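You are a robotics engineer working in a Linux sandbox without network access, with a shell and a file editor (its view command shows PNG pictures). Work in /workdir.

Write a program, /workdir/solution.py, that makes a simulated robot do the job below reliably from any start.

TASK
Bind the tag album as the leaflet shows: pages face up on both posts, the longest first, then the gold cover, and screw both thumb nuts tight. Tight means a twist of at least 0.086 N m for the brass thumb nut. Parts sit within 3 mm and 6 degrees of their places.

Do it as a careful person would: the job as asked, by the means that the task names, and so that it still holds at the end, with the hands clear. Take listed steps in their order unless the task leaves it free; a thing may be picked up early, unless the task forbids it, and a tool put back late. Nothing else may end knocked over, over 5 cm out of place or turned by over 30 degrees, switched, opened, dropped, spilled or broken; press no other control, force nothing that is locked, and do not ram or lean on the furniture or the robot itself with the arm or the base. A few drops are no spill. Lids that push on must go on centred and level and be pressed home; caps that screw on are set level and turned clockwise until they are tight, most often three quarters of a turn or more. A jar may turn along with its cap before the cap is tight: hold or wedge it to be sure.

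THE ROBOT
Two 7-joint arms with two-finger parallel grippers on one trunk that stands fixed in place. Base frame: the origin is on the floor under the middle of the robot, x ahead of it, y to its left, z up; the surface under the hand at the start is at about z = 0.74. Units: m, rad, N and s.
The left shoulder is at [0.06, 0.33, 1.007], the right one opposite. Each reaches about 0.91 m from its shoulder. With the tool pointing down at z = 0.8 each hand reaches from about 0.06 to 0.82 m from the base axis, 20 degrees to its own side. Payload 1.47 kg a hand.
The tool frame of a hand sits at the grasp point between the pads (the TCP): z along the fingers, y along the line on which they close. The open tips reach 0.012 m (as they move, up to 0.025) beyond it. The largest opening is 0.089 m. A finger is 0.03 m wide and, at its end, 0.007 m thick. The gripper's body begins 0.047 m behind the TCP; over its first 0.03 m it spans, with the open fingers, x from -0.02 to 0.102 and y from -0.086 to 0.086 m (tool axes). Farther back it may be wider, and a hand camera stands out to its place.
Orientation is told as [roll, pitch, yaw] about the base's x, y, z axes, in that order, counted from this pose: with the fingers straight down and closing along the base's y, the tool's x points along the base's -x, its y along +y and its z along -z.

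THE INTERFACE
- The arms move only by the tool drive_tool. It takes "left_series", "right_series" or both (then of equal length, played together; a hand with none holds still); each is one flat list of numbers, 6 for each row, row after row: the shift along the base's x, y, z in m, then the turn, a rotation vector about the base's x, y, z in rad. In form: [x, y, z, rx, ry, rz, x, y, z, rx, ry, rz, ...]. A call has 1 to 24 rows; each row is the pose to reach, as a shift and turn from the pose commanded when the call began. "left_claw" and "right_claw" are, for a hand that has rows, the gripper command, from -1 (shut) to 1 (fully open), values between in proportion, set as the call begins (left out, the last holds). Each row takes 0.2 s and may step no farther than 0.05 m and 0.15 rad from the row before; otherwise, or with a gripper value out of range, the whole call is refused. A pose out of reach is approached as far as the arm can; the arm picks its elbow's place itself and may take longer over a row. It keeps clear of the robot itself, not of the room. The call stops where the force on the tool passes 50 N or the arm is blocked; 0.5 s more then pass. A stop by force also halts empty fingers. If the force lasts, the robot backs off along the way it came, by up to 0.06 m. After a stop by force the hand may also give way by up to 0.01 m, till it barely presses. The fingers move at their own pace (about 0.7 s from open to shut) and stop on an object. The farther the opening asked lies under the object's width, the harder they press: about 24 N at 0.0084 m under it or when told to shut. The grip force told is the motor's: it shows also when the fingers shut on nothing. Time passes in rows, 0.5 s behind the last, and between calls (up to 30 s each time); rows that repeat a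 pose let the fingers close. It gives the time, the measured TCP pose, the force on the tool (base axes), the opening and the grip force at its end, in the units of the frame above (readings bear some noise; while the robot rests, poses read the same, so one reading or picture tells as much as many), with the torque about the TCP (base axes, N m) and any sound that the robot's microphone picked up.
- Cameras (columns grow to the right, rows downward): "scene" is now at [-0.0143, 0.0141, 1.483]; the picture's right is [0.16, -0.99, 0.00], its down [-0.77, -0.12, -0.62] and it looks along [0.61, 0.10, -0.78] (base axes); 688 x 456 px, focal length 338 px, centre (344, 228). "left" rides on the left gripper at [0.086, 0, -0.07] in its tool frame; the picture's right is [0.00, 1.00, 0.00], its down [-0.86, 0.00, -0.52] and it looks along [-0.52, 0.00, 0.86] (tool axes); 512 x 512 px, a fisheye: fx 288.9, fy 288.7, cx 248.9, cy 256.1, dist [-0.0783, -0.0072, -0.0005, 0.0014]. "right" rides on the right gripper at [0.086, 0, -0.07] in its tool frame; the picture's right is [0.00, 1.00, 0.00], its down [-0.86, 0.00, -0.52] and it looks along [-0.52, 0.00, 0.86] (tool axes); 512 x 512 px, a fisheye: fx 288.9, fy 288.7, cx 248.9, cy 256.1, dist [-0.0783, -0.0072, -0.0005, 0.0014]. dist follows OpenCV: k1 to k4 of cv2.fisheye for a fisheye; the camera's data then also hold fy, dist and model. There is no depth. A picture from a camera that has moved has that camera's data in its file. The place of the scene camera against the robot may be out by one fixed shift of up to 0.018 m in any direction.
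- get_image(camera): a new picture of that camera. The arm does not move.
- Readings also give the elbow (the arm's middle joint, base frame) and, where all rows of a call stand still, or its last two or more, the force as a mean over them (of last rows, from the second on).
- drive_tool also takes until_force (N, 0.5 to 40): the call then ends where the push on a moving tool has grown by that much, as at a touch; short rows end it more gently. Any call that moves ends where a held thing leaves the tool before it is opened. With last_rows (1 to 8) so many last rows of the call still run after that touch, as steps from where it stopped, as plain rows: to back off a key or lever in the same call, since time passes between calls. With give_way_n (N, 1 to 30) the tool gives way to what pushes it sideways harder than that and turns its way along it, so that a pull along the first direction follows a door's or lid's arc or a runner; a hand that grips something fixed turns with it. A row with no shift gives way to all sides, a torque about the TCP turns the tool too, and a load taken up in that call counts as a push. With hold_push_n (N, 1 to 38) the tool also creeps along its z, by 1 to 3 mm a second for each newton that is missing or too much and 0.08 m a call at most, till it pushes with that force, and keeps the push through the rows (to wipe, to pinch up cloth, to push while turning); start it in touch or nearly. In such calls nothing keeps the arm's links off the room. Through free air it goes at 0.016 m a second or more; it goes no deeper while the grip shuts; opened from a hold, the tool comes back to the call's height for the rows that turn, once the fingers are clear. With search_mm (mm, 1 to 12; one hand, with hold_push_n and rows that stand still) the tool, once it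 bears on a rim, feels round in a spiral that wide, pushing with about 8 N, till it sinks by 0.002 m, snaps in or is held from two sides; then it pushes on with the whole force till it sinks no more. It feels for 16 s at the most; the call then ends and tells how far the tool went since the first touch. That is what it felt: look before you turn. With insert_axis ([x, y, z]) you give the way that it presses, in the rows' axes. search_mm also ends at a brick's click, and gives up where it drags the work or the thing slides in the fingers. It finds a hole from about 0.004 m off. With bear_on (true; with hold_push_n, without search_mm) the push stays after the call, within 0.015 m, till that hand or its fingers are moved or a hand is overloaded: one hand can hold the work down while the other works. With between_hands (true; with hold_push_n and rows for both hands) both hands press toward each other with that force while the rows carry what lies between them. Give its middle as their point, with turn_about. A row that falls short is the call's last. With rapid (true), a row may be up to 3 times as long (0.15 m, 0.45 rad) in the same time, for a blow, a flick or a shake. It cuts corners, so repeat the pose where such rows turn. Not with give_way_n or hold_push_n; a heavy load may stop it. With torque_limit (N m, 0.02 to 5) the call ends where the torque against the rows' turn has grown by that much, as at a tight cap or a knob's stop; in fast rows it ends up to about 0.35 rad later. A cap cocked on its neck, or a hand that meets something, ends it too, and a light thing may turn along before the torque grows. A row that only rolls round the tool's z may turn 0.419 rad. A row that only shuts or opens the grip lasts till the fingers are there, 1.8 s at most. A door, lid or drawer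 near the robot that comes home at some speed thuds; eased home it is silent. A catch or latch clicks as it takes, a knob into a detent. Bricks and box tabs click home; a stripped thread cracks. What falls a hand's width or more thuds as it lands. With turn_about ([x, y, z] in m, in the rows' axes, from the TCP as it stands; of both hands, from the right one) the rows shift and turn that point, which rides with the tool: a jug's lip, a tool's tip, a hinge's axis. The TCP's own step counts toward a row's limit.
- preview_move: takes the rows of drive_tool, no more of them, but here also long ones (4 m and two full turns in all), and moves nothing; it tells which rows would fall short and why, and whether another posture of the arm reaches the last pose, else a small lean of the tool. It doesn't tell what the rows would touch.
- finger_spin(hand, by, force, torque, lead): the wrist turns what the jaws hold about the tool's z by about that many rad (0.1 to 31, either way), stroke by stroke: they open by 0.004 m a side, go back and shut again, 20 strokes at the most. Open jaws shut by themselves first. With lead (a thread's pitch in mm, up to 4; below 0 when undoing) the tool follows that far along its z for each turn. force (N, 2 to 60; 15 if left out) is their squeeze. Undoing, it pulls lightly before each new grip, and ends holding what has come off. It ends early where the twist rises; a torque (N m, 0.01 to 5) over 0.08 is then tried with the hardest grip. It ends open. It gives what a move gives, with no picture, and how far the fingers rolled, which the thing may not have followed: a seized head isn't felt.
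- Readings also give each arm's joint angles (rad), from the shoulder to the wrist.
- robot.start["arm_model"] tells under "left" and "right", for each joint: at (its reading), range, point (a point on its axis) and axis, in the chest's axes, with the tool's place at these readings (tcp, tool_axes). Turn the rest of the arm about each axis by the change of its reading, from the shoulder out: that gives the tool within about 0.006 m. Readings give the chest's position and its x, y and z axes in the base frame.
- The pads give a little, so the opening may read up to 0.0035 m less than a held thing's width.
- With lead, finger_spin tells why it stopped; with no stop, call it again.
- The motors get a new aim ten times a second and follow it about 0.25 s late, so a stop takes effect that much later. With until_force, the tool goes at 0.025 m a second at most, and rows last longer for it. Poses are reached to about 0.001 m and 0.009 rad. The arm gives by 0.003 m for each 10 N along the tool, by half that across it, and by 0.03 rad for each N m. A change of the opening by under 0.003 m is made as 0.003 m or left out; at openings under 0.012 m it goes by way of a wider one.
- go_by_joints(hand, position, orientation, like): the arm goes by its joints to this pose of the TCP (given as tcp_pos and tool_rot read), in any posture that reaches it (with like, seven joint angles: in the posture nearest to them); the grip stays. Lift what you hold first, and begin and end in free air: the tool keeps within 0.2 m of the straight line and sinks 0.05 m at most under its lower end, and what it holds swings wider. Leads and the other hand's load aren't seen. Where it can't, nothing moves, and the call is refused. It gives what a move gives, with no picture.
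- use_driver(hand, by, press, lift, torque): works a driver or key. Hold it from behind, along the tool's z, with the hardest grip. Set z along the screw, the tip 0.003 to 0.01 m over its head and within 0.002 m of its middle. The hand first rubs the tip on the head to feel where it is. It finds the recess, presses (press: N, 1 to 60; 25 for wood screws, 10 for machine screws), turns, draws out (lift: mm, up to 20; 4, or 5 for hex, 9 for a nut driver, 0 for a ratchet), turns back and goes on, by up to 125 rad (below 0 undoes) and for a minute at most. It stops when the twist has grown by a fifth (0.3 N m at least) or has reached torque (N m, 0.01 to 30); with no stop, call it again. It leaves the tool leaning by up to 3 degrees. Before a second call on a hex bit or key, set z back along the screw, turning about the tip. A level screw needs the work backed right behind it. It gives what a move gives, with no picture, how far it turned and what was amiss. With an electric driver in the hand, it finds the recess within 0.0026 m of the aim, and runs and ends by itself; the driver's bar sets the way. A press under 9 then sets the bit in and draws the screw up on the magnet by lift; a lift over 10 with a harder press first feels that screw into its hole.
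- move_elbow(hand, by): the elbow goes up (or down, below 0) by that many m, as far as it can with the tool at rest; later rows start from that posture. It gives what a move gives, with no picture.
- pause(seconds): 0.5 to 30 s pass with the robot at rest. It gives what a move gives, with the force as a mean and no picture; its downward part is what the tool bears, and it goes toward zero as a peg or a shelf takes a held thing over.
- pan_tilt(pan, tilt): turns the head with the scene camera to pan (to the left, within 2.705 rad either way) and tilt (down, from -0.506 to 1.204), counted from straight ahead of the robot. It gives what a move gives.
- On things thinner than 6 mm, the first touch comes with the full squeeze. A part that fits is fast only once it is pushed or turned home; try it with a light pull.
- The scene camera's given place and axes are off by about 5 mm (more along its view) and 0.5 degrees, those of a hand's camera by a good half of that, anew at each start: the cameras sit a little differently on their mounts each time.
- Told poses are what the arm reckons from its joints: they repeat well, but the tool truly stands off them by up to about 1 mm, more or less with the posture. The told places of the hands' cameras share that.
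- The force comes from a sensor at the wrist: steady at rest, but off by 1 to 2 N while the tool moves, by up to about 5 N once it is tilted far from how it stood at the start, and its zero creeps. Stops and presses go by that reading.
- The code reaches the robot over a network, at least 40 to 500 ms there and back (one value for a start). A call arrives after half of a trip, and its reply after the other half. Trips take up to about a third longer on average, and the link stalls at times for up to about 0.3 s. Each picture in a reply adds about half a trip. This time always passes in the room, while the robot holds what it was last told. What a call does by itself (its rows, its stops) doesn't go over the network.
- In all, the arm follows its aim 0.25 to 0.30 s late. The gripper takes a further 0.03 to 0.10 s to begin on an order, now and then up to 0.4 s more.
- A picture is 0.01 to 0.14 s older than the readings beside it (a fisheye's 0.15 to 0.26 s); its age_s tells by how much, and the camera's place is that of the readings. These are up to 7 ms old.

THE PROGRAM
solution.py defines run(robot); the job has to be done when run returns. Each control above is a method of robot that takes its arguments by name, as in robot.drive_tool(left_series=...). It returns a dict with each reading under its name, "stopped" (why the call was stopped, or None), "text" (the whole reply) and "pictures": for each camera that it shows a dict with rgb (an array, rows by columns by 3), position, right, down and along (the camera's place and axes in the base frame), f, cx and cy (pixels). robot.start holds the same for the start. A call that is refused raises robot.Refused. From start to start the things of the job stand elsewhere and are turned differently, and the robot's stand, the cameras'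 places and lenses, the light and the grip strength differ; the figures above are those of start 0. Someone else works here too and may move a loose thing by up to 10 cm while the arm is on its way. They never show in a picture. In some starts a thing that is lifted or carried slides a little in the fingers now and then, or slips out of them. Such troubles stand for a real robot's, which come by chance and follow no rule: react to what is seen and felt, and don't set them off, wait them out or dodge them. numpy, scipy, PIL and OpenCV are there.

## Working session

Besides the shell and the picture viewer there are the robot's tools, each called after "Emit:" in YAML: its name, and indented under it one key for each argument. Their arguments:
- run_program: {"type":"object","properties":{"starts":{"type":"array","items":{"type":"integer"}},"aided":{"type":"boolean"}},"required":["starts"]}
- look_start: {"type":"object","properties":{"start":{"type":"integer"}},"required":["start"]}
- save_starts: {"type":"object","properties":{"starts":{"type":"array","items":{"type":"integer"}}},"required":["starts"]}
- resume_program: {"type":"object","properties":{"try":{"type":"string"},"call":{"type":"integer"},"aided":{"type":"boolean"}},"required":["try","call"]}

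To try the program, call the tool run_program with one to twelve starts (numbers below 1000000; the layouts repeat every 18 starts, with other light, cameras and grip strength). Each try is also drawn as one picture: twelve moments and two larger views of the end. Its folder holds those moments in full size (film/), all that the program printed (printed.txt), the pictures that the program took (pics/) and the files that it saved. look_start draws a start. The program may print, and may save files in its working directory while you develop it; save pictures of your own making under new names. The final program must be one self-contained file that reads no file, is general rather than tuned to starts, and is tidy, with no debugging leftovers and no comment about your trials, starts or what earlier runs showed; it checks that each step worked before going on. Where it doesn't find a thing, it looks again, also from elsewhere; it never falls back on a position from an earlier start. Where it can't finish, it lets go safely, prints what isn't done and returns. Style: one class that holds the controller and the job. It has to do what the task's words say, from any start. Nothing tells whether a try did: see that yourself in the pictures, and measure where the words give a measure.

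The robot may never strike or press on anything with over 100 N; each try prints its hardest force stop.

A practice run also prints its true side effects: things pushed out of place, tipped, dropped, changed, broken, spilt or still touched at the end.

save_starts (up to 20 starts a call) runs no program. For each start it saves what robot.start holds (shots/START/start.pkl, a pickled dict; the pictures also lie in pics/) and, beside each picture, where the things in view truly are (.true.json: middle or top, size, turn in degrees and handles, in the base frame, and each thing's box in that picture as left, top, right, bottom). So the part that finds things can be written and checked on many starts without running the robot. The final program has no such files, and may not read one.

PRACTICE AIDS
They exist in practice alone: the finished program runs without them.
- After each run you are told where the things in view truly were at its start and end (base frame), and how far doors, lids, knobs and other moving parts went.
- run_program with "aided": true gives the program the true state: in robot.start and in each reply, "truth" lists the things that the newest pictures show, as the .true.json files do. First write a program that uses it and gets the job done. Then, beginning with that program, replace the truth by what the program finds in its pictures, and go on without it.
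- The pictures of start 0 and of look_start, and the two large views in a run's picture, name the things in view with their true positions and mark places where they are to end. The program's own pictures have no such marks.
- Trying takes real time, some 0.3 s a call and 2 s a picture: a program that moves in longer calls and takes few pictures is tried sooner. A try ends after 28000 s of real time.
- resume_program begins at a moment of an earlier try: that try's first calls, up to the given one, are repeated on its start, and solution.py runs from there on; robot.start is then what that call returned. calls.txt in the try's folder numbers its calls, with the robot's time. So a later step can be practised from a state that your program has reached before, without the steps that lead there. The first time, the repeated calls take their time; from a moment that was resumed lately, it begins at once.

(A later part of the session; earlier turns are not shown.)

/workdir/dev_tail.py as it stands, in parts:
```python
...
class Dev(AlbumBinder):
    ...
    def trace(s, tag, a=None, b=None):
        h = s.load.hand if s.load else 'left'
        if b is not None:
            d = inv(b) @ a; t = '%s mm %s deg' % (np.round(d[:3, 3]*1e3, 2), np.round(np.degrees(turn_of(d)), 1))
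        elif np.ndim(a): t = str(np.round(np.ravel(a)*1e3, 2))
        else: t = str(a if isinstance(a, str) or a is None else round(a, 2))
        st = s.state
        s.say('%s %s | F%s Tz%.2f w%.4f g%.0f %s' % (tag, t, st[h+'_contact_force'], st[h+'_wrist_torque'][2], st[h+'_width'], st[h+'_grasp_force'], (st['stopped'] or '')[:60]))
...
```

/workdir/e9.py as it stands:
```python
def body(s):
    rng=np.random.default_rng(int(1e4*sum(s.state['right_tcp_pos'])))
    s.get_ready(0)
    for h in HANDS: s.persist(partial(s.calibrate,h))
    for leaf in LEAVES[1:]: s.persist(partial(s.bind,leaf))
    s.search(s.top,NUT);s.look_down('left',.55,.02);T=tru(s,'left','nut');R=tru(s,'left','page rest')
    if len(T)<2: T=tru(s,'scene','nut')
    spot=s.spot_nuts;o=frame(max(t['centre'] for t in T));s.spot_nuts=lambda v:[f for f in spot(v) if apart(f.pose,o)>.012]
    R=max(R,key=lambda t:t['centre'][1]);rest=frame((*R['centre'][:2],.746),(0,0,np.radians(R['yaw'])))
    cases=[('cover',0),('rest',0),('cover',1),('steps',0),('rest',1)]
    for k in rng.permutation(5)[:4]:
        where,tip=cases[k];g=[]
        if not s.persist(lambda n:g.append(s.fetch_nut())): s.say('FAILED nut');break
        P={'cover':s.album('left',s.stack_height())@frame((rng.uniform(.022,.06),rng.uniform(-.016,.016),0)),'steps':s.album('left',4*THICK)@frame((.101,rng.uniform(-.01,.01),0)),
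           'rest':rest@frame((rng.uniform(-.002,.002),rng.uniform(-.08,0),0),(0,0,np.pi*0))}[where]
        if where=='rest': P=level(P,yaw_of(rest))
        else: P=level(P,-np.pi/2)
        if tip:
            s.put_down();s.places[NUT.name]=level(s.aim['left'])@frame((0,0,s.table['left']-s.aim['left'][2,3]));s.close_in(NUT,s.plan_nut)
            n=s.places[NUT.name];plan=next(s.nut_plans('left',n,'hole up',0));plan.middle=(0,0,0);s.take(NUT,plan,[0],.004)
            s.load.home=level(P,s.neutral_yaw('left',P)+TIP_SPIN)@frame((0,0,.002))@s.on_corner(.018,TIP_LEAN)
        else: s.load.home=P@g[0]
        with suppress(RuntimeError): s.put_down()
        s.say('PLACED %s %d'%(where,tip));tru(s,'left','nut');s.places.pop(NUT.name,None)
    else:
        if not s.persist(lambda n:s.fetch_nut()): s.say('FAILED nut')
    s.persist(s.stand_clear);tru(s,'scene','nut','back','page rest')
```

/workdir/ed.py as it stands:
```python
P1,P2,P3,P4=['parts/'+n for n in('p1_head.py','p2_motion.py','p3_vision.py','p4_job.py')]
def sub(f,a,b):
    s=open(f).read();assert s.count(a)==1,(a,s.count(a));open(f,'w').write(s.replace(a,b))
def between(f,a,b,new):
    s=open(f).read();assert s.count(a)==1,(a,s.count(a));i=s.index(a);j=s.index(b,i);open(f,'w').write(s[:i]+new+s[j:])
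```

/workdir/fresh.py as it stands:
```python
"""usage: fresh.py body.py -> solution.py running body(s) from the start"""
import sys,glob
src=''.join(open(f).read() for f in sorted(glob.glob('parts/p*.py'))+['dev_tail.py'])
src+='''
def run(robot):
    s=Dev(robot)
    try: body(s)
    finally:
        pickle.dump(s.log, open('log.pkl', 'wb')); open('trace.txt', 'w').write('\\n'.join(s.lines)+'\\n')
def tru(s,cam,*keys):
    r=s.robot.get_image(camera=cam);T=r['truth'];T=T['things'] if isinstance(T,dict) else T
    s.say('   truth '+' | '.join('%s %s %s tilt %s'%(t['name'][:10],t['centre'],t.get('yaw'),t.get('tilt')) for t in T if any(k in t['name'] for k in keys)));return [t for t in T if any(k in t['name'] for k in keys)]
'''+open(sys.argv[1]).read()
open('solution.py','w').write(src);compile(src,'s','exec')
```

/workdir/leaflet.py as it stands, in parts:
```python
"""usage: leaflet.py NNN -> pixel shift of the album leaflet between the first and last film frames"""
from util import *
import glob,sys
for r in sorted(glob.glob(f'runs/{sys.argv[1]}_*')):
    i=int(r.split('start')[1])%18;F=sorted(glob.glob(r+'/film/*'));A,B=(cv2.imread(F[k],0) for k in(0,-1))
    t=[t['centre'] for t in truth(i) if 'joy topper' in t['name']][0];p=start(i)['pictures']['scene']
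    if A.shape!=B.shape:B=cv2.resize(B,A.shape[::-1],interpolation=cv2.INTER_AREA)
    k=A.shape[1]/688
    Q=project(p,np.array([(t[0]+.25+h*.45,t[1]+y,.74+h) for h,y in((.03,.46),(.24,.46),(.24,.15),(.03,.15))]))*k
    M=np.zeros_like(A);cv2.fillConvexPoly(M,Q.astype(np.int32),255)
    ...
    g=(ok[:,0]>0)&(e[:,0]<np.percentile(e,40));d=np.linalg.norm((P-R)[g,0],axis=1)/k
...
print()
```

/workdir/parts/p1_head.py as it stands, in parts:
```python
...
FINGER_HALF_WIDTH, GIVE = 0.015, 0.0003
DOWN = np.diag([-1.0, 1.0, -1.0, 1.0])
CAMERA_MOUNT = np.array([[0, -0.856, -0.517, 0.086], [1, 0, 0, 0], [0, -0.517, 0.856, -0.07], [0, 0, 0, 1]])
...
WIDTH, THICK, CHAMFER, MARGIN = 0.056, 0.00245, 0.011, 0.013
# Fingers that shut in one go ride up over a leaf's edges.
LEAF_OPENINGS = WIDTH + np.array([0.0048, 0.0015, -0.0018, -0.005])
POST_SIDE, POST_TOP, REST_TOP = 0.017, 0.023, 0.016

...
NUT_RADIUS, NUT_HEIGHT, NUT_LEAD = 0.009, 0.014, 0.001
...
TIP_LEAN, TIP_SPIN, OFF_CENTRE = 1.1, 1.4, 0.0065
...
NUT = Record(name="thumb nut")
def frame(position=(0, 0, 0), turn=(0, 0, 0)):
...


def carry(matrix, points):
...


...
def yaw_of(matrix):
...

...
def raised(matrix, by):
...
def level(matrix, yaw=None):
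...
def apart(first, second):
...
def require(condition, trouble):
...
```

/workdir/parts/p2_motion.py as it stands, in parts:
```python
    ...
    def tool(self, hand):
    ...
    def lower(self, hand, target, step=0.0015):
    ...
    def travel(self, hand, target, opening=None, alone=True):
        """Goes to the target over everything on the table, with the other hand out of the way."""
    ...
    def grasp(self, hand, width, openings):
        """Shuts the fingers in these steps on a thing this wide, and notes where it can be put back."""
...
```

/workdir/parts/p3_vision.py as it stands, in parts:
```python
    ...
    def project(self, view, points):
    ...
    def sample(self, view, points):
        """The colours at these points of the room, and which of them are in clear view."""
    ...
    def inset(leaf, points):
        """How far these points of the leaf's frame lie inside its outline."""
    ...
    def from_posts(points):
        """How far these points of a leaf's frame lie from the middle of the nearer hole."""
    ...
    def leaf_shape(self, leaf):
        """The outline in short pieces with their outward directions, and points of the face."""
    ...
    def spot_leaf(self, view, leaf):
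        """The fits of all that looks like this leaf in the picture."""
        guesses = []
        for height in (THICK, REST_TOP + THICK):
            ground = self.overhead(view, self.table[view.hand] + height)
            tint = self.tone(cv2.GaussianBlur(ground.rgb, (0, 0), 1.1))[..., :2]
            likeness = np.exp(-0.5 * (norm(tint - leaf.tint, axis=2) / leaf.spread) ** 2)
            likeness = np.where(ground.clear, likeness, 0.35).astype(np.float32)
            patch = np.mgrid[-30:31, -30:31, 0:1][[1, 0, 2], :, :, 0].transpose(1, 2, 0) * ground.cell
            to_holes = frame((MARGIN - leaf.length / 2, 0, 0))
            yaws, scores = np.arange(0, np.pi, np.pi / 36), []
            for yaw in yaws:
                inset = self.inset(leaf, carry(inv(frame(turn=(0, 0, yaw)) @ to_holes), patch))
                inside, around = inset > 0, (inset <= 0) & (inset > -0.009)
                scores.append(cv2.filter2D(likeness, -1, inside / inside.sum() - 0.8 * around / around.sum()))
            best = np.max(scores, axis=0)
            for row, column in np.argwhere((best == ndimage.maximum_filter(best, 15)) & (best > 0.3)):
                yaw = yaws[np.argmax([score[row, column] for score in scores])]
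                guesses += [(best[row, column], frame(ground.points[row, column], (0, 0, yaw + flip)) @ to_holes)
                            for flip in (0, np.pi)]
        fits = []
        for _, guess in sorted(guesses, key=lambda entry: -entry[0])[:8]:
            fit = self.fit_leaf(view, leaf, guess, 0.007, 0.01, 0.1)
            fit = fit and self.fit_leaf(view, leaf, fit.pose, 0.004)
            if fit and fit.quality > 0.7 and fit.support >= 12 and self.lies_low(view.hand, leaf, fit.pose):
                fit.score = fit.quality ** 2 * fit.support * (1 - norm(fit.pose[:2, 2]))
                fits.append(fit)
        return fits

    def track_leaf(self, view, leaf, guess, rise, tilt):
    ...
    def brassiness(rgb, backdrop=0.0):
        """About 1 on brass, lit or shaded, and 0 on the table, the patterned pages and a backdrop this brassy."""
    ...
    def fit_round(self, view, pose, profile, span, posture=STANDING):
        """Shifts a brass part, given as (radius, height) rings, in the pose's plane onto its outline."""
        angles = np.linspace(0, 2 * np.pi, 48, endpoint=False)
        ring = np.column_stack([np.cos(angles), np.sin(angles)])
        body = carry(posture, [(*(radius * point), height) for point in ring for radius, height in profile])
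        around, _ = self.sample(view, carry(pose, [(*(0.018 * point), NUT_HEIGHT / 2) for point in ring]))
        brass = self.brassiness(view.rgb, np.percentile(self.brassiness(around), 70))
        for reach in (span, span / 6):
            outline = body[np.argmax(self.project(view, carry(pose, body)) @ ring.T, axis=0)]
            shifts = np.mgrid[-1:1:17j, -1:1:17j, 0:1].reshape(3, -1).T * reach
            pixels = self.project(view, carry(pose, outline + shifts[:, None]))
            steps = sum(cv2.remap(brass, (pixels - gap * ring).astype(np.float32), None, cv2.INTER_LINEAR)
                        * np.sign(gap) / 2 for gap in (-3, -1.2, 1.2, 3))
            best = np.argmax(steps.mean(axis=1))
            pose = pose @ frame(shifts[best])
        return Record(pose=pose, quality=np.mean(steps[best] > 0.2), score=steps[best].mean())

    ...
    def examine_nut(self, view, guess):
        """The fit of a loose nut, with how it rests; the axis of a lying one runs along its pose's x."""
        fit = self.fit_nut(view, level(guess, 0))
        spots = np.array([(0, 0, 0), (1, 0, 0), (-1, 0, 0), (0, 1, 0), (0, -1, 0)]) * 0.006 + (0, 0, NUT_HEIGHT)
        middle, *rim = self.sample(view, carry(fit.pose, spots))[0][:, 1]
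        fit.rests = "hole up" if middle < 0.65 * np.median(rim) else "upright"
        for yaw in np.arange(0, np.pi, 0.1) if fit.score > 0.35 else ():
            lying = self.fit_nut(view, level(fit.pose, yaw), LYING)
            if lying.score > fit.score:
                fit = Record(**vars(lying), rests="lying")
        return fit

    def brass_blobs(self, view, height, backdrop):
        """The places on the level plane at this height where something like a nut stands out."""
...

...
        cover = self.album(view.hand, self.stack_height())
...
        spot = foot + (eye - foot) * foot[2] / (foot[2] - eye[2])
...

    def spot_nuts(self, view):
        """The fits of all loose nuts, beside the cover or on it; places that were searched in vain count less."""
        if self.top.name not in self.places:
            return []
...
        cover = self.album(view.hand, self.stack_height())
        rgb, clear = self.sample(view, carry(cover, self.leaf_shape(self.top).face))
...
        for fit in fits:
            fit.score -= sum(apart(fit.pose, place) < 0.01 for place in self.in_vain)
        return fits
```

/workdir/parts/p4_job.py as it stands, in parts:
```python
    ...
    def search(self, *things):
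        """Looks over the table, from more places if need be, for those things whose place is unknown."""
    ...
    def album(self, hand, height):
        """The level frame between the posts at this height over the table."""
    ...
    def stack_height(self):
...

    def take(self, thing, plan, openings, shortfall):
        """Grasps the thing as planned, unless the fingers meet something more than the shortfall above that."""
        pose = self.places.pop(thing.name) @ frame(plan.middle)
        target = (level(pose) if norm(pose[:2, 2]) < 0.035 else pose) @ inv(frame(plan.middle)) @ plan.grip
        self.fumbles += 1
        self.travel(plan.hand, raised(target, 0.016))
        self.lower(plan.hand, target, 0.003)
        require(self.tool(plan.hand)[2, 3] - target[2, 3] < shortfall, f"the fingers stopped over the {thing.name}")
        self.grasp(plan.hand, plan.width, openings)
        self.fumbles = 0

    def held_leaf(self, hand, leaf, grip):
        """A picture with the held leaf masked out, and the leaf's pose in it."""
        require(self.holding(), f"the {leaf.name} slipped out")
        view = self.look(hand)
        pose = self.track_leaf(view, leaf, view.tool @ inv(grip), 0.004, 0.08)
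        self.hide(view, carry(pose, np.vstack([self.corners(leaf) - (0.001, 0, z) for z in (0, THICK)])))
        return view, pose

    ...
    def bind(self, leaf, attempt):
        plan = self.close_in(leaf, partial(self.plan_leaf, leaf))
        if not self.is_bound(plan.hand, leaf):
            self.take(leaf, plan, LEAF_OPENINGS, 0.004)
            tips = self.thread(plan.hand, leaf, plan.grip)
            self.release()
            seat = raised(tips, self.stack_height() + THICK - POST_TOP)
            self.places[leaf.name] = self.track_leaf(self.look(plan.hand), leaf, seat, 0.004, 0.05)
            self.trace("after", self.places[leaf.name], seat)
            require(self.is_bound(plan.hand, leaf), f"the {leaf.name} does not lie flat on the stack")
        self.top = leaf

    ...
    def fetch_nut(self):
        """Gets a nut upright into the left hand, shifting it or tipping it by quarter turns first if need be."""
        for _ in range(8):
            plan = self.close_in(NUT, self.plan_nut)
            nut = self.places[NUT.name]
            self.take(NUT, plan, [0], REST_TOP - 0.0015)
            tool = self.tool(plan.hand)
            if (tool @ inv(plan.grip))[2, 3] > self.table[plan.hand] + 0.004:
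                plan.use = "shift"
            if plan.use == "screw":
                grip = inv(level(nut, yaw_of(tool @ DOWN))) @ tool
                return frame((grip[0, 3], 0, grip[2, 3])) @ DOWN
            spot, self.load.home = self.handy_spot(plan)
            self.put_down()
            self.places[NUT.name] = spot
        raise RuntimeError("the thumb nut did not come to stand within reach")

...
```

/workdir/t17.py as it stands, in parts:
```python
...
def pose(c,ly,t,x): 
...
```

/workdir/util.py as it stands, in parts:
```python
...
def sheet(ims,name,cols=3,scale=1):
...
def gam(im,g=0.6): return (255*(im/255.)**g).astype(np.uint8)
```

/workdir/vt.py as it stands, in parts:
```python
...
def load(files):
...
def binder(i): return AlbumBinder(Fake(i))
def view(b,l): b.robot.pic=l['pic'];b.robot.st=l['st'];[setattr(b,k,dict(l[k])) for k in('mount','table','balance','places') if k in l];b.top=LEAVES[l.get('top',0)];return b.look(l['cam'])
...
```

View /workdir/my/show.png

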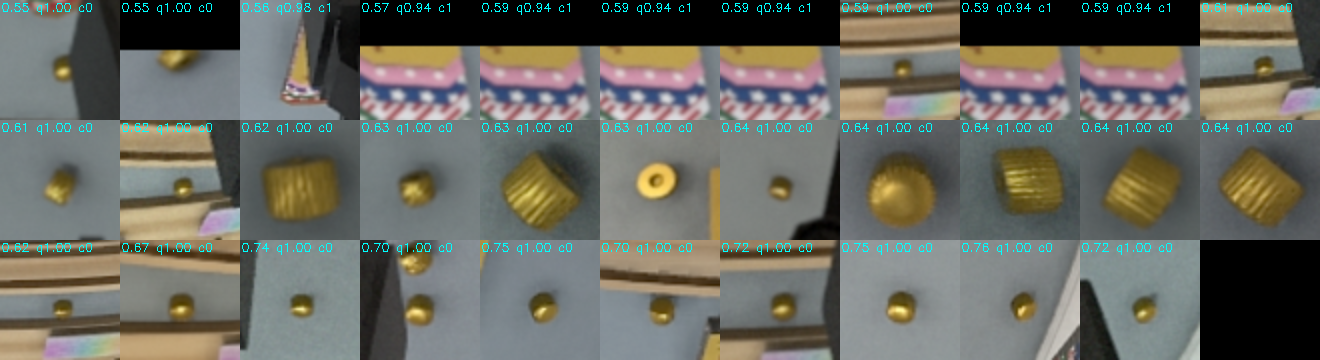

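```bash
cd /workdir && export OMP_NUM_THREADS=1 OPENBLAS_NUM_THREADS=1 && cat > /tmp/e.py <<'EOF'
from ed import *
s=open(P3).read();i=s.index("    def spot_nuts(")
open(P3,'w').write(s[:i]+'''    def behind(self, view, nut):
        """What this picture shows the nut in front of: a post, the cover or the table."""
        cover = self.album(view.hand, self.stack_height())
        eye, foot = carry(inv(cover), [self.eye(view)[:3, 3] - (0, 0, NUT_HEIGHT / 2), nut[:3, 3]])
        spot = foot + (eye - foot) * foot[2] / (foot[2] - eye[2])
        return "post" if self.from_posts(spot) < NUT_RADIUS else "cover" if self.inset(self.top, spot) > 0 else "table"

    def spot_nuts(self, view):
        """The fits of all loose nuts, beside the cover or on it; places that were searched in vain count less."""
        if self.top.name not in self.places:
            return []
        guesses = {"table": self.brass_blobs(view, self.table[view.hand], 0)}
        cover = self.album(view.hand, self.stack_height())
        rgb, clear = self.sample(view, carry(cover, self.leaf_shape(self.top).face))
        if clear.mean() > 0.6:
            guesses["cover"] = self.brass_blobs(view, cover[2, 3], np.percentile(self.brassiness(rgb[clear]), 80))
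        fits = [(ground, self.examine_nut(view, guess)) for ground in guesses for guess in guesses[ground]]
        fits = [fit for ground, fit in fits
                if fit.quality > 0.85 and fit.score > 0.5 and self.behind(view, fit.pose) == ground]
        for fit in fits:
            fit.score -= sum(apart(fit.pose, place) < 0.01 for place in self.in_vain)
        return fits
''')
EOF
PYTHONPATH=. python3 /tmp/e.py; cat > t28.py <<'EOF'
from vt import *
old=pickle.load(open('my/cands.pkl','rb'))
for a in ['022_start1#54', '022_start17#56', '022_start17#76', '022_start5#78', '022_start6#50', '022_start6#66', '023_start127#41', '023_start131#41', '023_start135#41','025_start137#9','025_start137#10']:
    r,i=a.split('#');l=pickle.load(open(f'runs/{r}/log.pkl','rb'))[int(i)];b=binder(int(r.split('start')[1]));v=view(b,l);t=time.time()
    print(a,[(*np.round(o[4]*1e3).astype(int).tolist(),round(float(o[1]),2)) for o in old if o[0]==a and o[1]>.45],'->',[(*np.round(f.pose[:2,3]*1e3).astype(int).tolist(),f.rests[0],round(float(f.score),2)) for f in b.spot_nuts(v)],'%.1fs'%(time.time()-t))
EOF
python3 t28.py
```

```text
022_start1#54 [(614, -192, 0.62), (478, 37, 0.74)] -> [(614, -194, 'l', 0.68), (478, 37, 'u', 0.75)] 2.1s
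022_start17#56 [(672, -351, 0.67), (526, -92, 0.77)] -> [(671, -348, 'l', 0.69), (526, -92, 'u', 0.77)] 2.3s
022_start17#76 [(526, -94, 0.74), (533, 8, 0.75)] -> [(527, -90, 'l', 0.75), (533, 8, 'u', 0.75)] 1.0s
022_start5#78 [(505, 32, 0.7), (506, 75, 0.67)] -> [(504, 29, 'u', 0.72), (506, 75, 'l', 0.68)] 1.1s
022_start6#50 [(711, -132, 0.75), (541, -81, 0.74)] -> [(709, -129, 'l', 0.75), (541, -81, 'u', 0.74)] 2.5s
022_start6#66 [(564, -39, 0.7)] -> [(564, -42, 'u', 0.72)] 0.6s
023_start127#41 [(614, -197, 0.72), (477, 37, 0.72)] -> [(613, -194, 'l', 0.72), (477, 37, 'u', 0.72)] 1.7s
023_start131#41 [(504, 30, 0.75), (771, 42, 0.76)] -> [(505, 33, 'l', 0.75), (768, 45, 'l', 0.77)] 2.0s
023_start135#41 [(677, -188, 0.69), (751, -9, 0.72)] -> [(677, -188, 'l', 0.68), (753, -13, 'u', 0.73)] 2.0s
025_start137#9 [(473, 53, 0.79), (581, 173, 0.51)] -> [(473, 53, 'u', 0.8), (581, 173, 'l', 0.83)] 1.8s
025_start137#10 [(473, 53, 0.76), (581, 168, 0.47)] -> [(473, 53, 'u', 0.78), (581, 168, 'u', 0.71)] 1.1s
```

```bash
cd /workdir && python3 fresh.py e9.py && echo ok
```

```text
ok
```

Emit:
run_program:
  starts: [0,3,5,12]
  aided: true

```text
start 0: the program ran to its end; ended at 823 s after 458 calls; force stops 0; side effects: none; picture: runs/026_start0/film.png
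truly, at the start (base frame, m): album back middle [0.605, 0.097, 0.751], turned -59.0 degrees; red album page middle [0.541, -0.122, 0.757], turned -98.0 degrees; green album page middle [0.719, 0.261, 0.757], turned -88.0 degrees; white album page middle [0.547, 0.254, 0.757], turned -88.0 degrees; blue album page middle [0.712, -0.145, 0.757], turned -98.0 degrees; pink album page middle [0.633, 0.257, 0.757], turned -88.0 degrees; gold album cover middle [0.626, -0.133, 0.757], turned -98.0 degrees; brass thumb nut middle [0.39, 0.074, 0.747], turned 51.0 degrees; brass thumb nut middle [0.642, -0.026, 0.747], turned 168.0 degrees; page rest middle [0.633, 0.257, 0.748], turned -88.0 degrees; white joy topper middle [0.555, -0.29, 0.765], turned -90.0 degrees; page rest middle [0.626, -0.133, 0.748], turned -98.0 degrees; rainbow trimmings board middle [0.64, -0.29, 0.751], turned -90.0 degrees; silver jewel middle [0.63, -0.33, 0.765], turned -90.0 degrees; thick rainbow tag middle [0.705, -0.257, 0.763], turned -90.0 degrees; berry sprig middle [0.685, -0.33, 0.765], turned -90.0 degrees
truly, at the end (base frame, m): album back middle [0.605, 0.096, 0.751], turned -60.0 degrees; red album page middle [0.602, 0.101, 0.744], turned -59.0 degrees; green album page middle [0.6, 0.106, 0.746], turned -59.0 degrees; white album page middle [0.597, 0.11, 0.749], turned -59.0 degrees; blue album page middle [0.594, 0.115, 0.751], turned -59.0 degrees; pink album page middle [0.592, 0.119, 0.754], turned -59.0 degrees; gold album cover middle [0.589, 0.125, 0.756], turned -60.0 degrees; brass thumb nut middle [0.636, 0.255, 0.755], turned 59.0 degrees; brass thumb nut middle [0.642, -0.026, 0.747], turned 168.0 degrees; white joy topper middle [0.555, -0.29, 0.765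], turned -90.0 degrees; silver jewel middle [0.63, -0.33, 0.765], turned -90.0 degrees; rainbow trimmings board middle [0.64, -0.29, 0.751], turned -90.0 degrees; page rest middle [0.658, 0.249, 0.748], turned -86.0 degrees; berry sprig middle [0.685, -0.33, 0.765], turned -90.0 degrees; burgundy trimmings board middle [0.64, -0.66, 0.751], turned -90.0 degrees; sample card middle [0.735, -0.475, 0.745], turned -90.0 degrees
Setback: the grasp missed.
Setback: the grasp missed.
Setback: the left arm was stopped: stopped in row 2 (left hand): the held thing left the tool; the commanded pose is now the measured one.
Setback: the grasp missed.
Setback: the grasp missed.
Setback: the grasp missed.
Setback: the grasp missed.
Setback: the grasp missed.

start 3: the program ran to its end; ended at 1050 s after 495 calls; force stops 1, the hardest at 50 N; side effects: none; picture: runs/026_start3/film.png
truly, at the start (base frame, m): album back middle [0.585, 0.019, 0.751], turned -102.0 degrees; red album page middle [0.55, -0.173, 0.757], turned -95.0 degrees; green album page middle [0.651, 0.189, 0.757], turned -82.0 degrees; white album page middle [0.481, 0.166, 0.757], turned -82.0 degrees; blue album page middle [0.721, -0.187, 0.757], turned -95.0 degrees; pink album page middle [0.566, 0.177, 0.757], turned -82.0 degrees; gold album cover middle [0.636, -0.18, 0.757], turned -95.0 degrees; brass thumb nut middle [0.667, 0.06, 0.747], turned 154.0 degrees; brass thumb nut middle [0.513, 0.029, 0.747], turned -119.0 degrees; white joy topper middle [0.555, -0.34, 0.765], turned -90.0 degrees; page rest middle [0.566, 0.177, 0.748], turned -82.0 degrees; page rest middle [0.636, -0.18, 0.748], turned -95.0 degrees; rainbow trimmings board middle [0.64, -0.34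, 0.751], turned -90.0 degrees; thick rainbow tag middle [0.705, -0.307, 0.763], turned -90.0 degrees; berry sprig middle [0.685, -0.379, 0.765], turned -90.0 degrees
truly, at the end (base frame, m): album back middle [0.591, 0.019, 0.751], turned -101.0 degrees; red album page middle [0.592, 0.024, 0.744], turned -101.0 degrees; green album page middle [0.593, 0.03, 0.746], turned -101.0 degrees; white album page middle [0.594, 0.035, 0.749], turned -101.0 degrees; blue album page middle [0.595, 0.04, 0.751], turned -101.0 degrees; pink album page middle [0.597, 0.046, 0.754], turned -100.0 degrees; gold album cover middle [0.597, 0.051, 0.756], turned -100.0 degrees; brass thumb nut middle [0.667, 0.06, 0.747], turned 154.0 degrees; brass thumb nut middle [0.563, 0.162, 0.755], turned 135.0 degrees; white joy topper middle [0.555, -0.34, 0.765], turned -90.0 degrees; silver jewel middle [0.63, -0.38, 0.765], turned -90.0 degrees; rainbow trimmings board middle [0.64, -0.34, 0.751], turned -90.0 degrees; berry sprig middle [0.685, -0.379, 0.765], turned -90.0 degrees; page rest middle [0.579, 0.167, 0.748], turned -83.0 degrees; thick rainbow tag middle [0.705, -0.307, 0.763], turned -90.0 degrees; fir sprig middle [0.74, -0.378, 0.765], turned -90.0 degrees
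Setback: the grasp missed.
Setback: the grasp missed.
Setback: the left arm was stopped: stopped in row 3 (left hand): the held thing left the tool; the commanded pose is now the measured one.
Setback: the left arm was stopped: stopped in row 2 (left hand): the held thing left the tool; the commanded pose is now the measured one.
Setback: the left arm was stopped: stopped in row 2 (left hand): the force on the tool passed its limit at 50 N (the readings are from after the stop); the commanded pose is now the measured one.
Setback: the left arm was stopped: stopped in row 3 (left hand): the held thing left the tool; the commanded pose is now the measured one.
Setback: the grasp missed.
Setback: the grasp missed.
Setback: the left arm was stopped: stopped in row 3 (left hand): the held thing left the tool; the commanded pose is now the measured one.
Setback: the left arm was stopped: stopped in row 3 (left hand): the held thing left the tool; the commanded pose is now the measured one.

start 5: the program ran to its end; ended at 1441 s after 826 calls; force stops 0; side effects: none; picture: runs/026_start5/film.png
truly, at the start (base frame, m): album back middle [0.61, 0.007, 0.751], turned -82.0 degrees; red album page middle [0.446, -0.172, 0.757], turned -91.0 degrees; green album page middle [0.704, 0.182, 0.757], turned -92.0 degrees; white album page middle [0.532, 0.188, 0.757], turned -92.0 degrees; blue album page middle [0.618, -0.176, 0.757], turned -91.0 degrees; pink album page middle [0.618, 0.185, 0.757], turned -92.0 degrees; gold album cover middle [0.532, -0.174, 0.757], turned -91.0 degrees; brass thumb nut middle [0.771, 0.042, 0.747], turned -113.0 degrees; brass thumb nut middle [0.505, 0.031, 0.747], turned -162.0 degrees; page rest middle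 [0.532, -0.174, 0.748], turned -91.0 degrees; white joy topper middle [0.555, -0.34, 0.765], turned -90.0 degrees; rainbow trimmings board middle [0.64, -0.34, 0.751], turned -90.0 degrees; thick rainbow tag middle [0.705, -0.307, 0.763], turned -90.0 degrees; berry sprig middle [0.685, -0.379, 0.765], turned -90.0 degrees; page rest middle [0.618, 0.185, 0.748], turned -92.0 degrees; fir sprig middle [0.74, -0.378, 0.765], turned -90.0 degrees
truly, at the end (base frame, m): album back middle [0.61, 0.007, 0.751], turned -82.0 degrees; red album page middle [0.609, 0.012, 0.744], turned -82.0 degrees; green album page middle [0.609, 0.018, 0.746], turned -82.0 degrees; white album page middle [0.609, 0.023, 0.748], turned -82.0 degrees; blue album page middle [0.607, 0.029, 0.751], turned -82.0 degrees; pink album page middle [0.607, 0.035, 0.753], turned -82.0 degrees; gold album cover middle [0.606, 0.039, 0.756], turned -82.0 degrees; brass thumb nut middle [0.771, 0.042, 0.747], turned -113.0 degrees; brass thumb nut middle [0.592, 0.041, 0.766], turned 141.0 degrees; white joy topper middle [0.555, -0.34, 0.765], turned -90.0 degrees; silver jewel middle [0.63, -0.38, 0.765], turned -90.0 degrees; rainbow trimmings board middle [0.64, -0.34, 0.751], turned -90.0 degrees; berry sprig middle [0.685, -0.379, 0.765], turned -90.0 degrees; page rest middle [0.618, 0.185, 0.748], turned -92.0 degrees; page rest middle [0.532, -0.174, 0.748], turned -91.0 degrees; thick rainbow tag middle [0.705, -0.307, 0.763], turned -90.0 degrees
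Setback: no hand reaches the thumb nut.
Setback: no hand reaches the thumb nut.
Setback: no hand reaches the thumb nut.
Setback: no hand reaches the thumb nut.
Setback: no hand reaches the thumb nut.
Setback: no hand reaches the thumb nut.
Setback: no hand reaches the thumb nut.
Setback: no hand reaches the thumb nut.

start 12: the program ran to its end; ended at 2280 s after 1130 calls; force stops 0; side effects: none; picture: runs/026_start12/film.png
truly, at the start (base frame, m): album back middle [0.539, 0.061, 0.751], turned -90.0 degrees; red album page middle [0.416, -0.087, 0.757], turned -111.0 degrees; green album page middle [0.683, 0.226, 0.757], turned -91.0 degrees; white album page middle [0.511, 0.23, 0.757], turned -91.0 degrees; blue album page middle [0.576, -0.149, 0.757], turned -111.0 degrees; pink album page middle [0.597, 0.228, 0.757], turned -91.0 degrees; gold album cover middle [0.496, -0.118, 0.757], turned -111.0 degrees; brass thumb nut middle [0.611, -0.006, 0.747], turned 180.0 degrees; brass thumb nut middle [0.401, 0.128, 0.747], turned -55.0 degrees; thick rainbow tag middle [0.655, -0.257, 0.763], turned -90.0 degrees; white joy topper middle [0.505, -0.29, 0.765], turned -90.0 degrees; rainbow trimmings board middle [0.59, -0.29, 0.751], turned -90.0 degrees; silver jewel middle [0.58, -0.33, 0.765], turned -90.0 degrees; berry sprig middle [0.635, -0.329, 0.765], turned -90.0 degrees; page rest middle [0.496, -0.118, 0.748], turned -111.0 degrees; fir sprig middle [0.69, -0.328, 0.765], turned -90.0 degrees
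truly, at the end (base frame, m): album back middle [0.54, 0.061, 0.751], turned -90.0 degrees; red album page middle [0.54, 0.066, 0.744], turned -90.0 degrees; green album page middle [0.54, 0.072, 0.746], turned -90.0 degrees; white album page middle [0.54, 0.077, 0.748], turned -90.0 degrees; blue album page middle [0.54, 0.082, 0.751], turned -90.0 degrees; pink album page middle [0.54, 0.088, 0.753], turned -90.0 degrees; gold album cover middle [0.54, 0.093, 0.756], turned -90.0 degrees; brass thumb nut middle [0.611, -0.006, 0.747], turned 180.0 degrees; brass thumb nut middle [0.55, 0.071, 0.766], turned -37.0 degrees; white joy topper middle [0.505, -0.29, 0.765], turned -90.0 degrees; silver jewel middle [0.58, -0.33, 0.765], turned -90.0 degrees; rainbow trimmings board middle [0.59, -0.29, 0.751], turned -90.0 degrees; berry sprig middle [0.635, -0.329, 0.765], turned -90.0 degrees; page rest middle [0.597, 0.228, 0.748], turned -91.0 degrees; burgundy trimmings board middle [0.59, -0.66, 0.751], turned -90.0 degrees; sample card middle [0.685, -0.475, 0.745], turned -90.0 degrees
Setback: the thumb nut was not seen from close by.
Setback: no hand reaches the thumb nut.
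Setback: the thumb nut was not seen from close by.
Setback: the thumb nut was not seen from close by.
Setback: no hand reaches the thumb nut.
Setback: no hand reaches the thumb nut.
Setback: the thumb nut was not seen from close by.
Setback: no hand reaches the thumb nut.
```

```bash
cd /workdir && cat > nsum.py <<'EOF'
import sys,glob,re
for r in sorted(glob.glob(f'runs/{sys.argv[1]}_*')):
    L=open(r+'/trace.txt').read().splitlines();k=[i for i,l in enumerate(L) if 'thumb nut' in l];o=[]
    for l in L[k[0] if k else 0:]:
        b=l[7:].strip()
        if 'note thumb' in b: o.append(b.split()[0]+str([round(float(x)*1e3) for x in re.findall(r'-?\d+\.\d*(?:e[-+]\d+)?',b)[:3]]).replace(' ',''))
        elif b.startswith('take'): o.append(b.split()[3][0]+':'+b.split()[4])
        elif b.startswith('took'): o.append(re.search(r'w0\S+',b)[0])
        elif 'until_force' in b: o.append('short'+re.findall(r'-?\d+\.\d*',b)[2])
        elif 'SETBACK' in b: o.append('**'+('left tool' if 'left the tool' in b else b[12:70])+'**')
        elif b.startswith(('PLACED','FAILED','DROP')): o.append('\n  '+b)
        elif b.startswith('DRAG'): o.append('DRAG')
        elif b.startswith('truth') and 'brass' in b: o.append('{'+' '.join(re.sub(r'0\.| ','',m[0])+'t'+m[1] for m in re.findall(r'brass thum (\[.*?\]) \S+ tilt (\d+)',b))+'}')
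    print(r[5:],*o)
EOF
python3 nsum.py 026; python3 leaflet.py 026
```

```text
026_start0 #41[642,-26,740] {[39,074,747]t0 [642,-026,747]t0} #43[] #46[388,74,740] #47[390,74,740] l:screw w0.0180 short-2.1 
  PLACED steps 0 {[627,062,758]t13 [642,-026,747]t0} #50[630,60,740] #51[627,59,740] l:tip short-6.7 w0.0177 #52[507,168,740] l:screw w0.0180 
  PLACED rest 0 {[577,257,753]t0 [642,-026,747]t0} #55[577,256,740] #56[576,255,740] l:tip short-12.7 w0.0180 short-7.1 #57[518,173,740] l:screw w0.0180 #58[518,174,740] l:tip w0.0177 
  PLACED rest 1 {[569,254,755]t90 [642,-026,747]t0} #61[569,253,740] #62[569,252,740] l:tip short-13.1 **the grasp missed** #65[572,253,740] #66[572,252,740] l:tip short-13. **the grasp missed** #69[584,248,740] #70[584,247,740] DRAG #71[615,256,740] #72[614,256,740] l:shift short-13.1 w0.0156 **left tool** #75[616,254,740] #76[616,254,740] l:tip short-13.2 **the grasp missed** #79[618,249,740] #80[617,248,740] l:tip short-13. **the grasp missed** #83[624,248,740] #84[623,248,740] short-15. DRAG #85[623,254,740] l:tip short-13.1 **the grasp missed** #88[626,255,740] #89[625,254,740] l:shift short-13.2 **the grasp missed** #92[631,252,740] #93[630,251,740] short-14.6 DRAG #94[631,254,740] l:tip short-13. **the grasp missed** 
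  FAILED nut {[636,255,755]t90 [642,-026,747]t0}
026_start12 #41[611,-6,740] {[611,-006,747]t0 [401,128,747]t0} #43[] #46[400,128,740] #47[401,128,740] l:screw w0.0175 #48[401,128,740] l:tip w0.0175 
  PLACED cover 1 {[611,-006,747]t0 [55,071,766]t90} #51[550,72,757] #52[] #55[] #63[548,71,757] #64[] #67[550,71,757] #68[] #71[549,72,757] #72[] #75[] #83[549,71,757] #84[] **the thumb nut was not seen from close by** #87[] #95[949,-171,740] **no hand reaches the thumb nut** #98[] #106[549,71,757] #107[] #110[] #118[550,71,757] #119[] #122[549,72,757] #123[] #126[549,72,757] #127[] #130[549,72,757] #131[] ** the thumb nut was not seen from close by** #134[] #142[549,71,757] #143[] #146[] #154[550,71,757] #155[] #158[] #166[549,71,757] #167[] #170[550,71,757] #171[] #174[549,71,757] #175[] ** the thumb nut was not seen from close by** #178[] #186[550,71,757] #187[] #190[] #198[548,71,757] #199[] #202[] #210[549,72,757] #211[] #214[] #222[940,-170,740] ** no hand reaches the thumb nut** #225[550,71,757] #226[] #229[] #237[550,71,757] #238[] #241[] #249[940,-170,740] ** no hand reaches the thumb nut** #252[] #260[549,71,757] #261[] #264[549,71,757] #265[] #268[550,72,757] #269[] #272[] #280[549,70,757] #281[] #284[549,72,757] #285[] ** the thumb nut was not seen from close by** #288[549,72,757] #289[] #292[] #300[549,72,757] #301[] #304[550,71,757] #305[] #308[] #316[949,-171,740] ** no hand reaches the thumb nut** 
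  FAILED nut {[611,-006,747]t0 [55,071,766]t90}
026_start3 #41[512,28,740] {[667,06,747]t0 [513,029,747]t0} #43[513,29,740] l:screw w0.0175 short-2.2 
  PLACED steps 0 {[667,06,747]t0 [572,-023,757]t22} #46[572,-21,739] #47[571,-26,740] l:shift short-9.5 **the grasp missed** #50[572,-22,739] #51[572,-27,740] l:shift short-9.7 **the grasp missed** #54[571,-24,739] #55[571,-28,740] short-15.5 DRAG #56[560,-41,740] #57[561,-42,740] l:tip short-2.4 w0.0175 #58[495,68,740] l:tip w0.0175 #59[499,65,740] l:tip w0.0182 #60[496,64,740] l:tip w0.0175 #61[497,64,740] l:screw w0.0175 #62[497,63,740] l:tip w0.0175 short-0.9 
  PLACED rest 1 {[667,06,747]t0 [547,169,755]t90} #65[547,168,740] #66[547,168,740] l:tip short-13.5 w0.0155 **left tool** #69[548,171,740] #70[548,168,740] l:tip short-13.4 w0.0152 **left tool** #73[550,175,740] #74[550,172,740] l:tip short-13.5 w0.0155 **the left arm was stopped: stopped in row 2 (left hand): th** #77[550,178,740] #78[550,175,740] l:tip short-13.4 w0.0155 **left tool** #81[553,175,740] #82[552,172,740] l:tip short-13.7 **the grasp missed** #85[553,169,740] #86[553,170,740] l:tip short-13.6 **the grasp missed** #89[563,165,740] #90[562,162,740] short-15. DRAG #91[566,156,740] l:tip short-13.7 w0.0155 **left tool** #94[568,159,740] #95[567,157,740] l:tip short-13.4 w0.0155 **left tool** 
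  FAILED nut {[667,06,747]t0 [563,162,755]t90}
026_start5 #41[771,41,740] {[771,042,747]t0 [505,031,747]t0} #43[] #46[504,30,740] #47[504,30,740] l:screw w0.0175 #48[504,30,740] l:tip w0.0175 
  PLACED cover 1 {[771,042,747]t0 [592,041,766]t90} #51[] #59[590,42,757] #60[] #63[] #71[1051,-494,740] **no hand reaches the thumb nut** #74[] #82[590,42,757] #83[] #86[] #94[593,42,757] #95[] #98[] #106[1049,-493,740] ** no hand reaches the thumb nut** #109[] #117[1050,-493,740] ** no hand reaches the thumb nut** #120[] #128[590,42,757] #129[] #132[] #140[1048,-492,740] ** no hand reaches the thumb nut** #143[] #151[592,42,757] #152[] #155[] #163[1050,-493,740] ** no hand reaches the thumb nut** #166[] #174[592,42,757] #175[] #178[] #186[590,42,757] #187[] #190[] #198[1049,-494,740] ** no hand reaches the thumb nut** #201[] #209[1050,-493,740] ** no hand reaches the thumb nut** #212[] #220[590,43,757] #221[] #224[] #232[1049,-492,740] ** no hand reaches the thumb nut** 
  FAILED nut {[771,042,747]t0 [592,041,766]t90}
start0 0.0/0.1  start12 0.1/0.2  start3 0.1/0.2  start5 0.2/0.2  
```

```bash
cd /workdir && export OMP_NUM_THREADS=1 OPENBLAS_NUM_THREADS=1; grep -B4 -A1 "passed its limit" runs/026_start3/trace.txt | cut -c1-150 | head -7; cat > t29.py <<'EOF'
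from vt import *
ims=[[],[]];LL={}
for a,p in [('12#52',(.55,.071)),('12#68',(.55,.071)),('5#60',(.592,.041)),('5#50',(.592,.041)),('12#95',(.949,-.171)),('5#71',(1.051,-.494))]:
    r,i=a.split('#');L=LL[r]=LL.get(r) or pickle.load(open(f'runs/026_start{r}/log.pkl','rb'))[:100];b=binder(int(r));v=view(b,L[int(i)]);z=b.table['left']+b.stack_height()
    if p[0]>.9:
        z=.74
        for j in range(int(i)-7,int(i)+1):
            u=view(b,L[j]);F=[f for f in b.spot_nuts(u) if f.pose[0,3]>.8]
            if F: v=u;p=F[0].pose[:2,3];print(j,[(f.pose[:2,3],round(f.score,2)) for f in F])
    g=frame((*p,z));f=b.examine_nut(v,g);cov=b.album('left',b.stack_height());rgb,cl=b.sample(v,carry(cov,b.leaf_shape(b.top).face))
    gold=np.percentile(b.brassiness(rgb[cl]),80) if cl.any() else 0
    print(a,f.rests,'s%.2f q%.2f clear %.2f gold %.2f'%(f.score,f.quality,cl.mean(),gold),[x[:2,3]*1e3 for x in b.brass_blobs(v,z,gold)][:3])
    c,w=b.project(v,g[:3,3]+(0,0,.007)).astype(int);R=np.pad(v.rgb,((50,50),(50,50),(0,0)))[w:w+100,c:c+100]
    ims[0].append(gam(np.clip(R,0,255),.75));ims[1].append(b.brassiness(R,gold*(p[0]<.8))*255)
sheet(sum(ims,[]),'show',6,2)
EOF
python3 t29.py
```

```text
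 799.0 #74 note thumb nut (array([0.5504, 0.1724, 0.7397]), array([34.4,  0. ]))
 799.0 take thumb nut left tip x0.006 lean 0.00
 805.4    drive left gap [  0.6  -0.4 -13.5] {'until_force': 4.0} F[-0.6, 0.2, 0.1] stopped in row 4 (left hand): the force on the tool changed by as 
 806.9 took None | F[-0.9, 0.7, 2.7] Tz-0.01 w0.0155 g28 
 808.0    drive left gap [ 69.1 -65.3  -2.6] {} F[-1.0, 0.5, 4.6] stopped in row 2 (left hand): the force on the tool passed its limit at 50 N (the re
 808.0 #74 SETBACK the left arm was stopped: stopped in row 2 (left hand): the force on the tool passed its limit at 50 N (the readings are from after
 811.4    drive left gap [ 0.1 -1.1  2.9] {} F[-0.6, 0.3, -0.5] None
12#52 upright s0.32 q0.60 clear 1.00 gold 0.86 [array([604.23,   7.01]), array([547.23,  73.01])]
12#68 upright s0.30 q0.60 clear 1.00 gold 0.87 [array([603.56,   6.81]), array([549.56,  72.81])]
5#60 upright s0.30 q0.75 clear 1.00 gold 0.86 [array([594.5 ,  43.17]), array([747.5 ,  46.17])]
5#50 lying s0.45 q0.75 clear 1.00 gold 0.85 [array([591.81,  43.75]), array([756.81,  46.75])]
93 [(array([ 0.95, -0.17]), np.float64(0.5))]
12#95 lying s0.50 q1.00 clear 0.44 gold 0.82 [array([614.8 ,  -3.26]), array([548.8 ,  74.74])]
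70 [(array([ 1.05, -0.49]), np.float64(0.52))]
5#71 lying s0.46 q1.00 clear 0.00 gold 0.00 [array([ 764.53, -745.67]), array([ 629.53, -697.67]), array([ 746.53, -697.67])]
```

View /workdir/my/show.png

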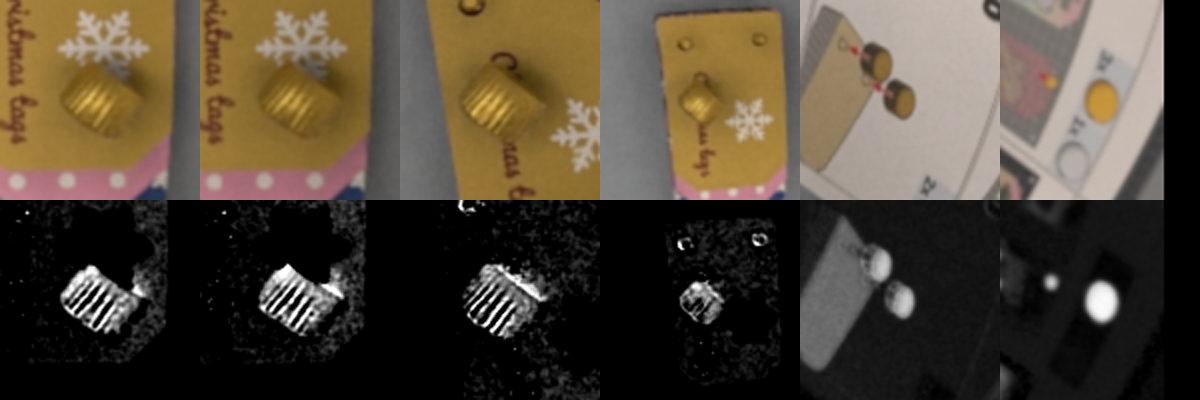

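```bash
cd /workdir && export OMP_NUM_THREADS=1 OPENBLAS_NUM_THREADS=1 && cat > /tmp/e.py <<'EOF'
from ed import *
sub(P3,"if fit.score > 0.35 else ()","if fit.score > 0.22 else ()")
sub(P3,'''        fits = [(ground, self.examine_nut(view, guess)) for ground in guesses for guess in guesses[ground]]
        fits = [fit for ground, fit in fits
                if fit.quality > 0.85 and fit.score > 0.5 and self.behind(view, fit.pose) == ground]
        for fit in fits:
            fit.score -= sum(apart(fit.pose, place) < 0.01 for place in self.in_vain)
        return fits
''','''        fits = []
        for ground, quality, score in (("table", 0.85, 0.54), ("cover", 0.65, 0.35)):
            for guess in guesses.get(ground, ()):
                fit = self.behind(view, guess) == ground and self.examine_nut(view, guess)
                if fit and fit.quality > quality and fit.score > score and self.behind(view, fit.pose) == ground:
                    fit.score -= sum(apart(fit.pose, place) < 0.01 for place in self.in_vain)
                    fits.append(fit)
        return fits
''')
sub(P1,'''# Fingers that shut in one go ride up over a leaf's edges.
LEAF_OPENINGS = WIDTH + np.array([0.0048, 0.0015, -0.0018, -0.005])
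''','')
sub(P1,'''DOWN = np.diag(''','''# Fingers that shut in one go ride up over a thing that they barely overlap.
CLOSING_STEPS = np.array([0.0048, 0.0015, -0.0018, -0.005])
DOWN = np.diag(''')
between(P4,"    def take(self,","    def held_leaf(",'''    def take(self, thing, plan):
        """Grasps the thing as planned; a nut also from as high as the rails of a page rest."""
        pose = self.places.pop(thing.name) @ frame(plan.middle)
        target = (level(pose) if norm(pose[:2, 2]) < 0.035 else pose) @ inv(frame(plan.middle)) @ plan.grip
        self.fumbles += 1
        self.travel(plan.hand, raised(target, 0.018))
        self.lower(plan.hand, target, 0.003)
        short = self.tool(plan.hand)[2, 3] - target[2, 3]
        require(short < (0.0145 if thing is NUT else 0.004), f"the fingers did not get down to the {thing.name}")
        self.grasp(plan.hand, plan.width, [0] if thing is NUT and short < 0.004 else plan.width + CLOSING_STEPS)
        self.fumbles = 0

''')
sub(P4,"self.take(leaf, plan, LEAF_OPENINGS, 0.004)","self.take(leaf, plan)")
sub(P4,"self.take(NUT, plan, [0], REST_TOP - 0.0015)","self.take(NUT, plan)")
sub('e9.py',"s.take(NUT,plan,[0],.004)","s.take(NUT,plan)")
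sub('e9.py',"for k in rng.permutation(5)[:4]:","globals()['ATTEMPTS']=4\n    for k in ([2,4,0,4] if rng.random()<.5 else [4,0,2,4]):")
sub('e9.py',"+TIP_SPIN)","+TIP_SPIN-rng.uniform(0,1.2))")
EOF
PYTHONPATH=. python3 /tmp/e.py; cat > t30.py <<'EOF'
from vt import *
from multiprocessing import Pool
def work(r):
    L=pickle.load(open(r+'/log.pkl','rb'))[:90];b=binder(int(r.split('start')[1]));out=[]
    for i,l in enumerate(L):
        if l['top']<6 or not('look_down' in l['tag'] or 'close_in' in l['tag']):continue
        v=view(b,l);cov=b.album(v.hand,b.stack_height());rgb,cl=b.sample(v,carry(cov,b.leaf_shape(b.top).face))
        if cl.mean()<.6: continue
        for g in b.brass_blobs(v,cov[2,3],np.percentile(b.brassiness(rgb[cl]),80)):
            if b.behind(v,g)=='cover':
                f=b.examine_nut(v,g)
                if b.behind(v,f.pose)=='cover' and f.score>.25: out.append('%d%s:%.2f/%.2f%s'%(i,'c'*('close' in l['tag']),f.score,f.quality,f.rests[0]))
    return r[5:],out
for r,o in Pool(2).map(work,[r for k in('023','026') for r in sorted(glob.glob(f'runs/{k}_*'))]):
    if o: print(r,*o[:16])
EOF
python3 t30.py; python3 fresh.py e9.py
```

```text
023_start136 46:0.49/0.83l
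026_start12 50:0.49/0.90l 51:0.60/0.85l 52c:0.45/0.77l 54:0.42/0.77l 55:0.60/0.81l 56:0.39/0.75l 58:0.57/0.94l 59:0.48/0.94l 64c:0.46/0.77l 66:0.53/0.96l 67:0.59/0.81l 68c:0.48/0.75l 70:0.52/0.96l 71:0.57/0.77l 72c:0.42/0.56l 74:0.47/0.92l
026_start5 50:0.45/0.75l 52:0.46/0.71l 54:0.65/0.94l 55:0.65/0.85l 57:0.36/0.71l 60c:0.34/0.48l 62:0.50/0.94l 64:0.51/0.75l 66:0.58/0.92l 67:0.63/0.90l 69:0.35/0.71l 73:0.48/0.96l 75:0.50/0.52l 77:0.57/0.90l 78:0.67/0.85l 80:0.38/0.71l
```

```bash
cd /workdir && export OMP_NUM_THREADS=1 OPENBLAS_NUM_THREADS=1 && cat > /tmp/e.py <<'EOF'
from ed import *
sub(P3,'''        return "post" if self.from_posts(spot) < NUT_RADIUS else "cover"''','''        return "post" if self.from_posts(spot) < 0.019 else "cover"''')
sub(P3,'''        for reach in (span, span / 6):
''','''        brass = cv2.morphologyEx(brass, cv2.MORPH_CLOSE, np.ones((3, 3)))
        for reach in (span, span / 6):
''')
EOF
PYTHONPATH=. python3 /tmp/e.py; cat > t31.py <<'EOF'
from vt import *
ims=[]
for a in ('023_start136#46','026_start5#60','026_start5#83','026_start12#52','026_start12#72'):
    r,i=a.split('#');l=pickle.load(open(f'runs/{r}/log.pkl','rb'))[int(i)];b=binder(int(r.split('start')[1]));v=view(b,l)
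    cov=b.album(v.hand,b.stack_height());rgb,cl=b.sample(v,carry(cov,b.leaf_shape(b.top).face));gold=np.percentile(b.brassiness(rgb[cl]),80)
    for g in b.brass_blobs(v,cov[2,3],gold):
        if apart(g,cov)<.07:
            f=b.examine_nut(v,g);print(a,b.behind(v,f.pose),(inv(cov)@f.pose)[:2,3]*1e3,'%.2f/%.2f'%(f.score,f.quality),f.rests,np.degrees(yaw_of(f.pose)).round(),f.pose[:2,3]*1e3)
            c,w=b.project(v,f.pose[:3,3]+(0,0,.007)).astype(int);ims.append(gam(np.clip(v.rgb[w-40:w+40,c-40:c+40],0,255),.75))
sheet(ims,'show',6,2)
EOF
python3 t31.py
```

```text
023_start136#46 cover [46.53 14.97] 0.47/0.79 lying 46.0 [635.33  59.92]
023_start136#46 post [-2.82 15.1 ] 0.75/1.00 lying 11.0 [625.47 108.28]
026_start5#60 cover [ 26.01 -10.27] 0.40/0.52 lying 172.0 [596.16  41.66]
026_start5#83 cover [ 25.16 -14.41] 0.37/0.83 upright 0.0 [591.94  41.94]
026_start12#52 cover [53.14 11.38] 0.47/0.77 lying 69.0 [551.44  71.36]
026_start12#72 cover [53.11 10.93] 0.42/0.52 lying 69.0 [551.    71.38]
```

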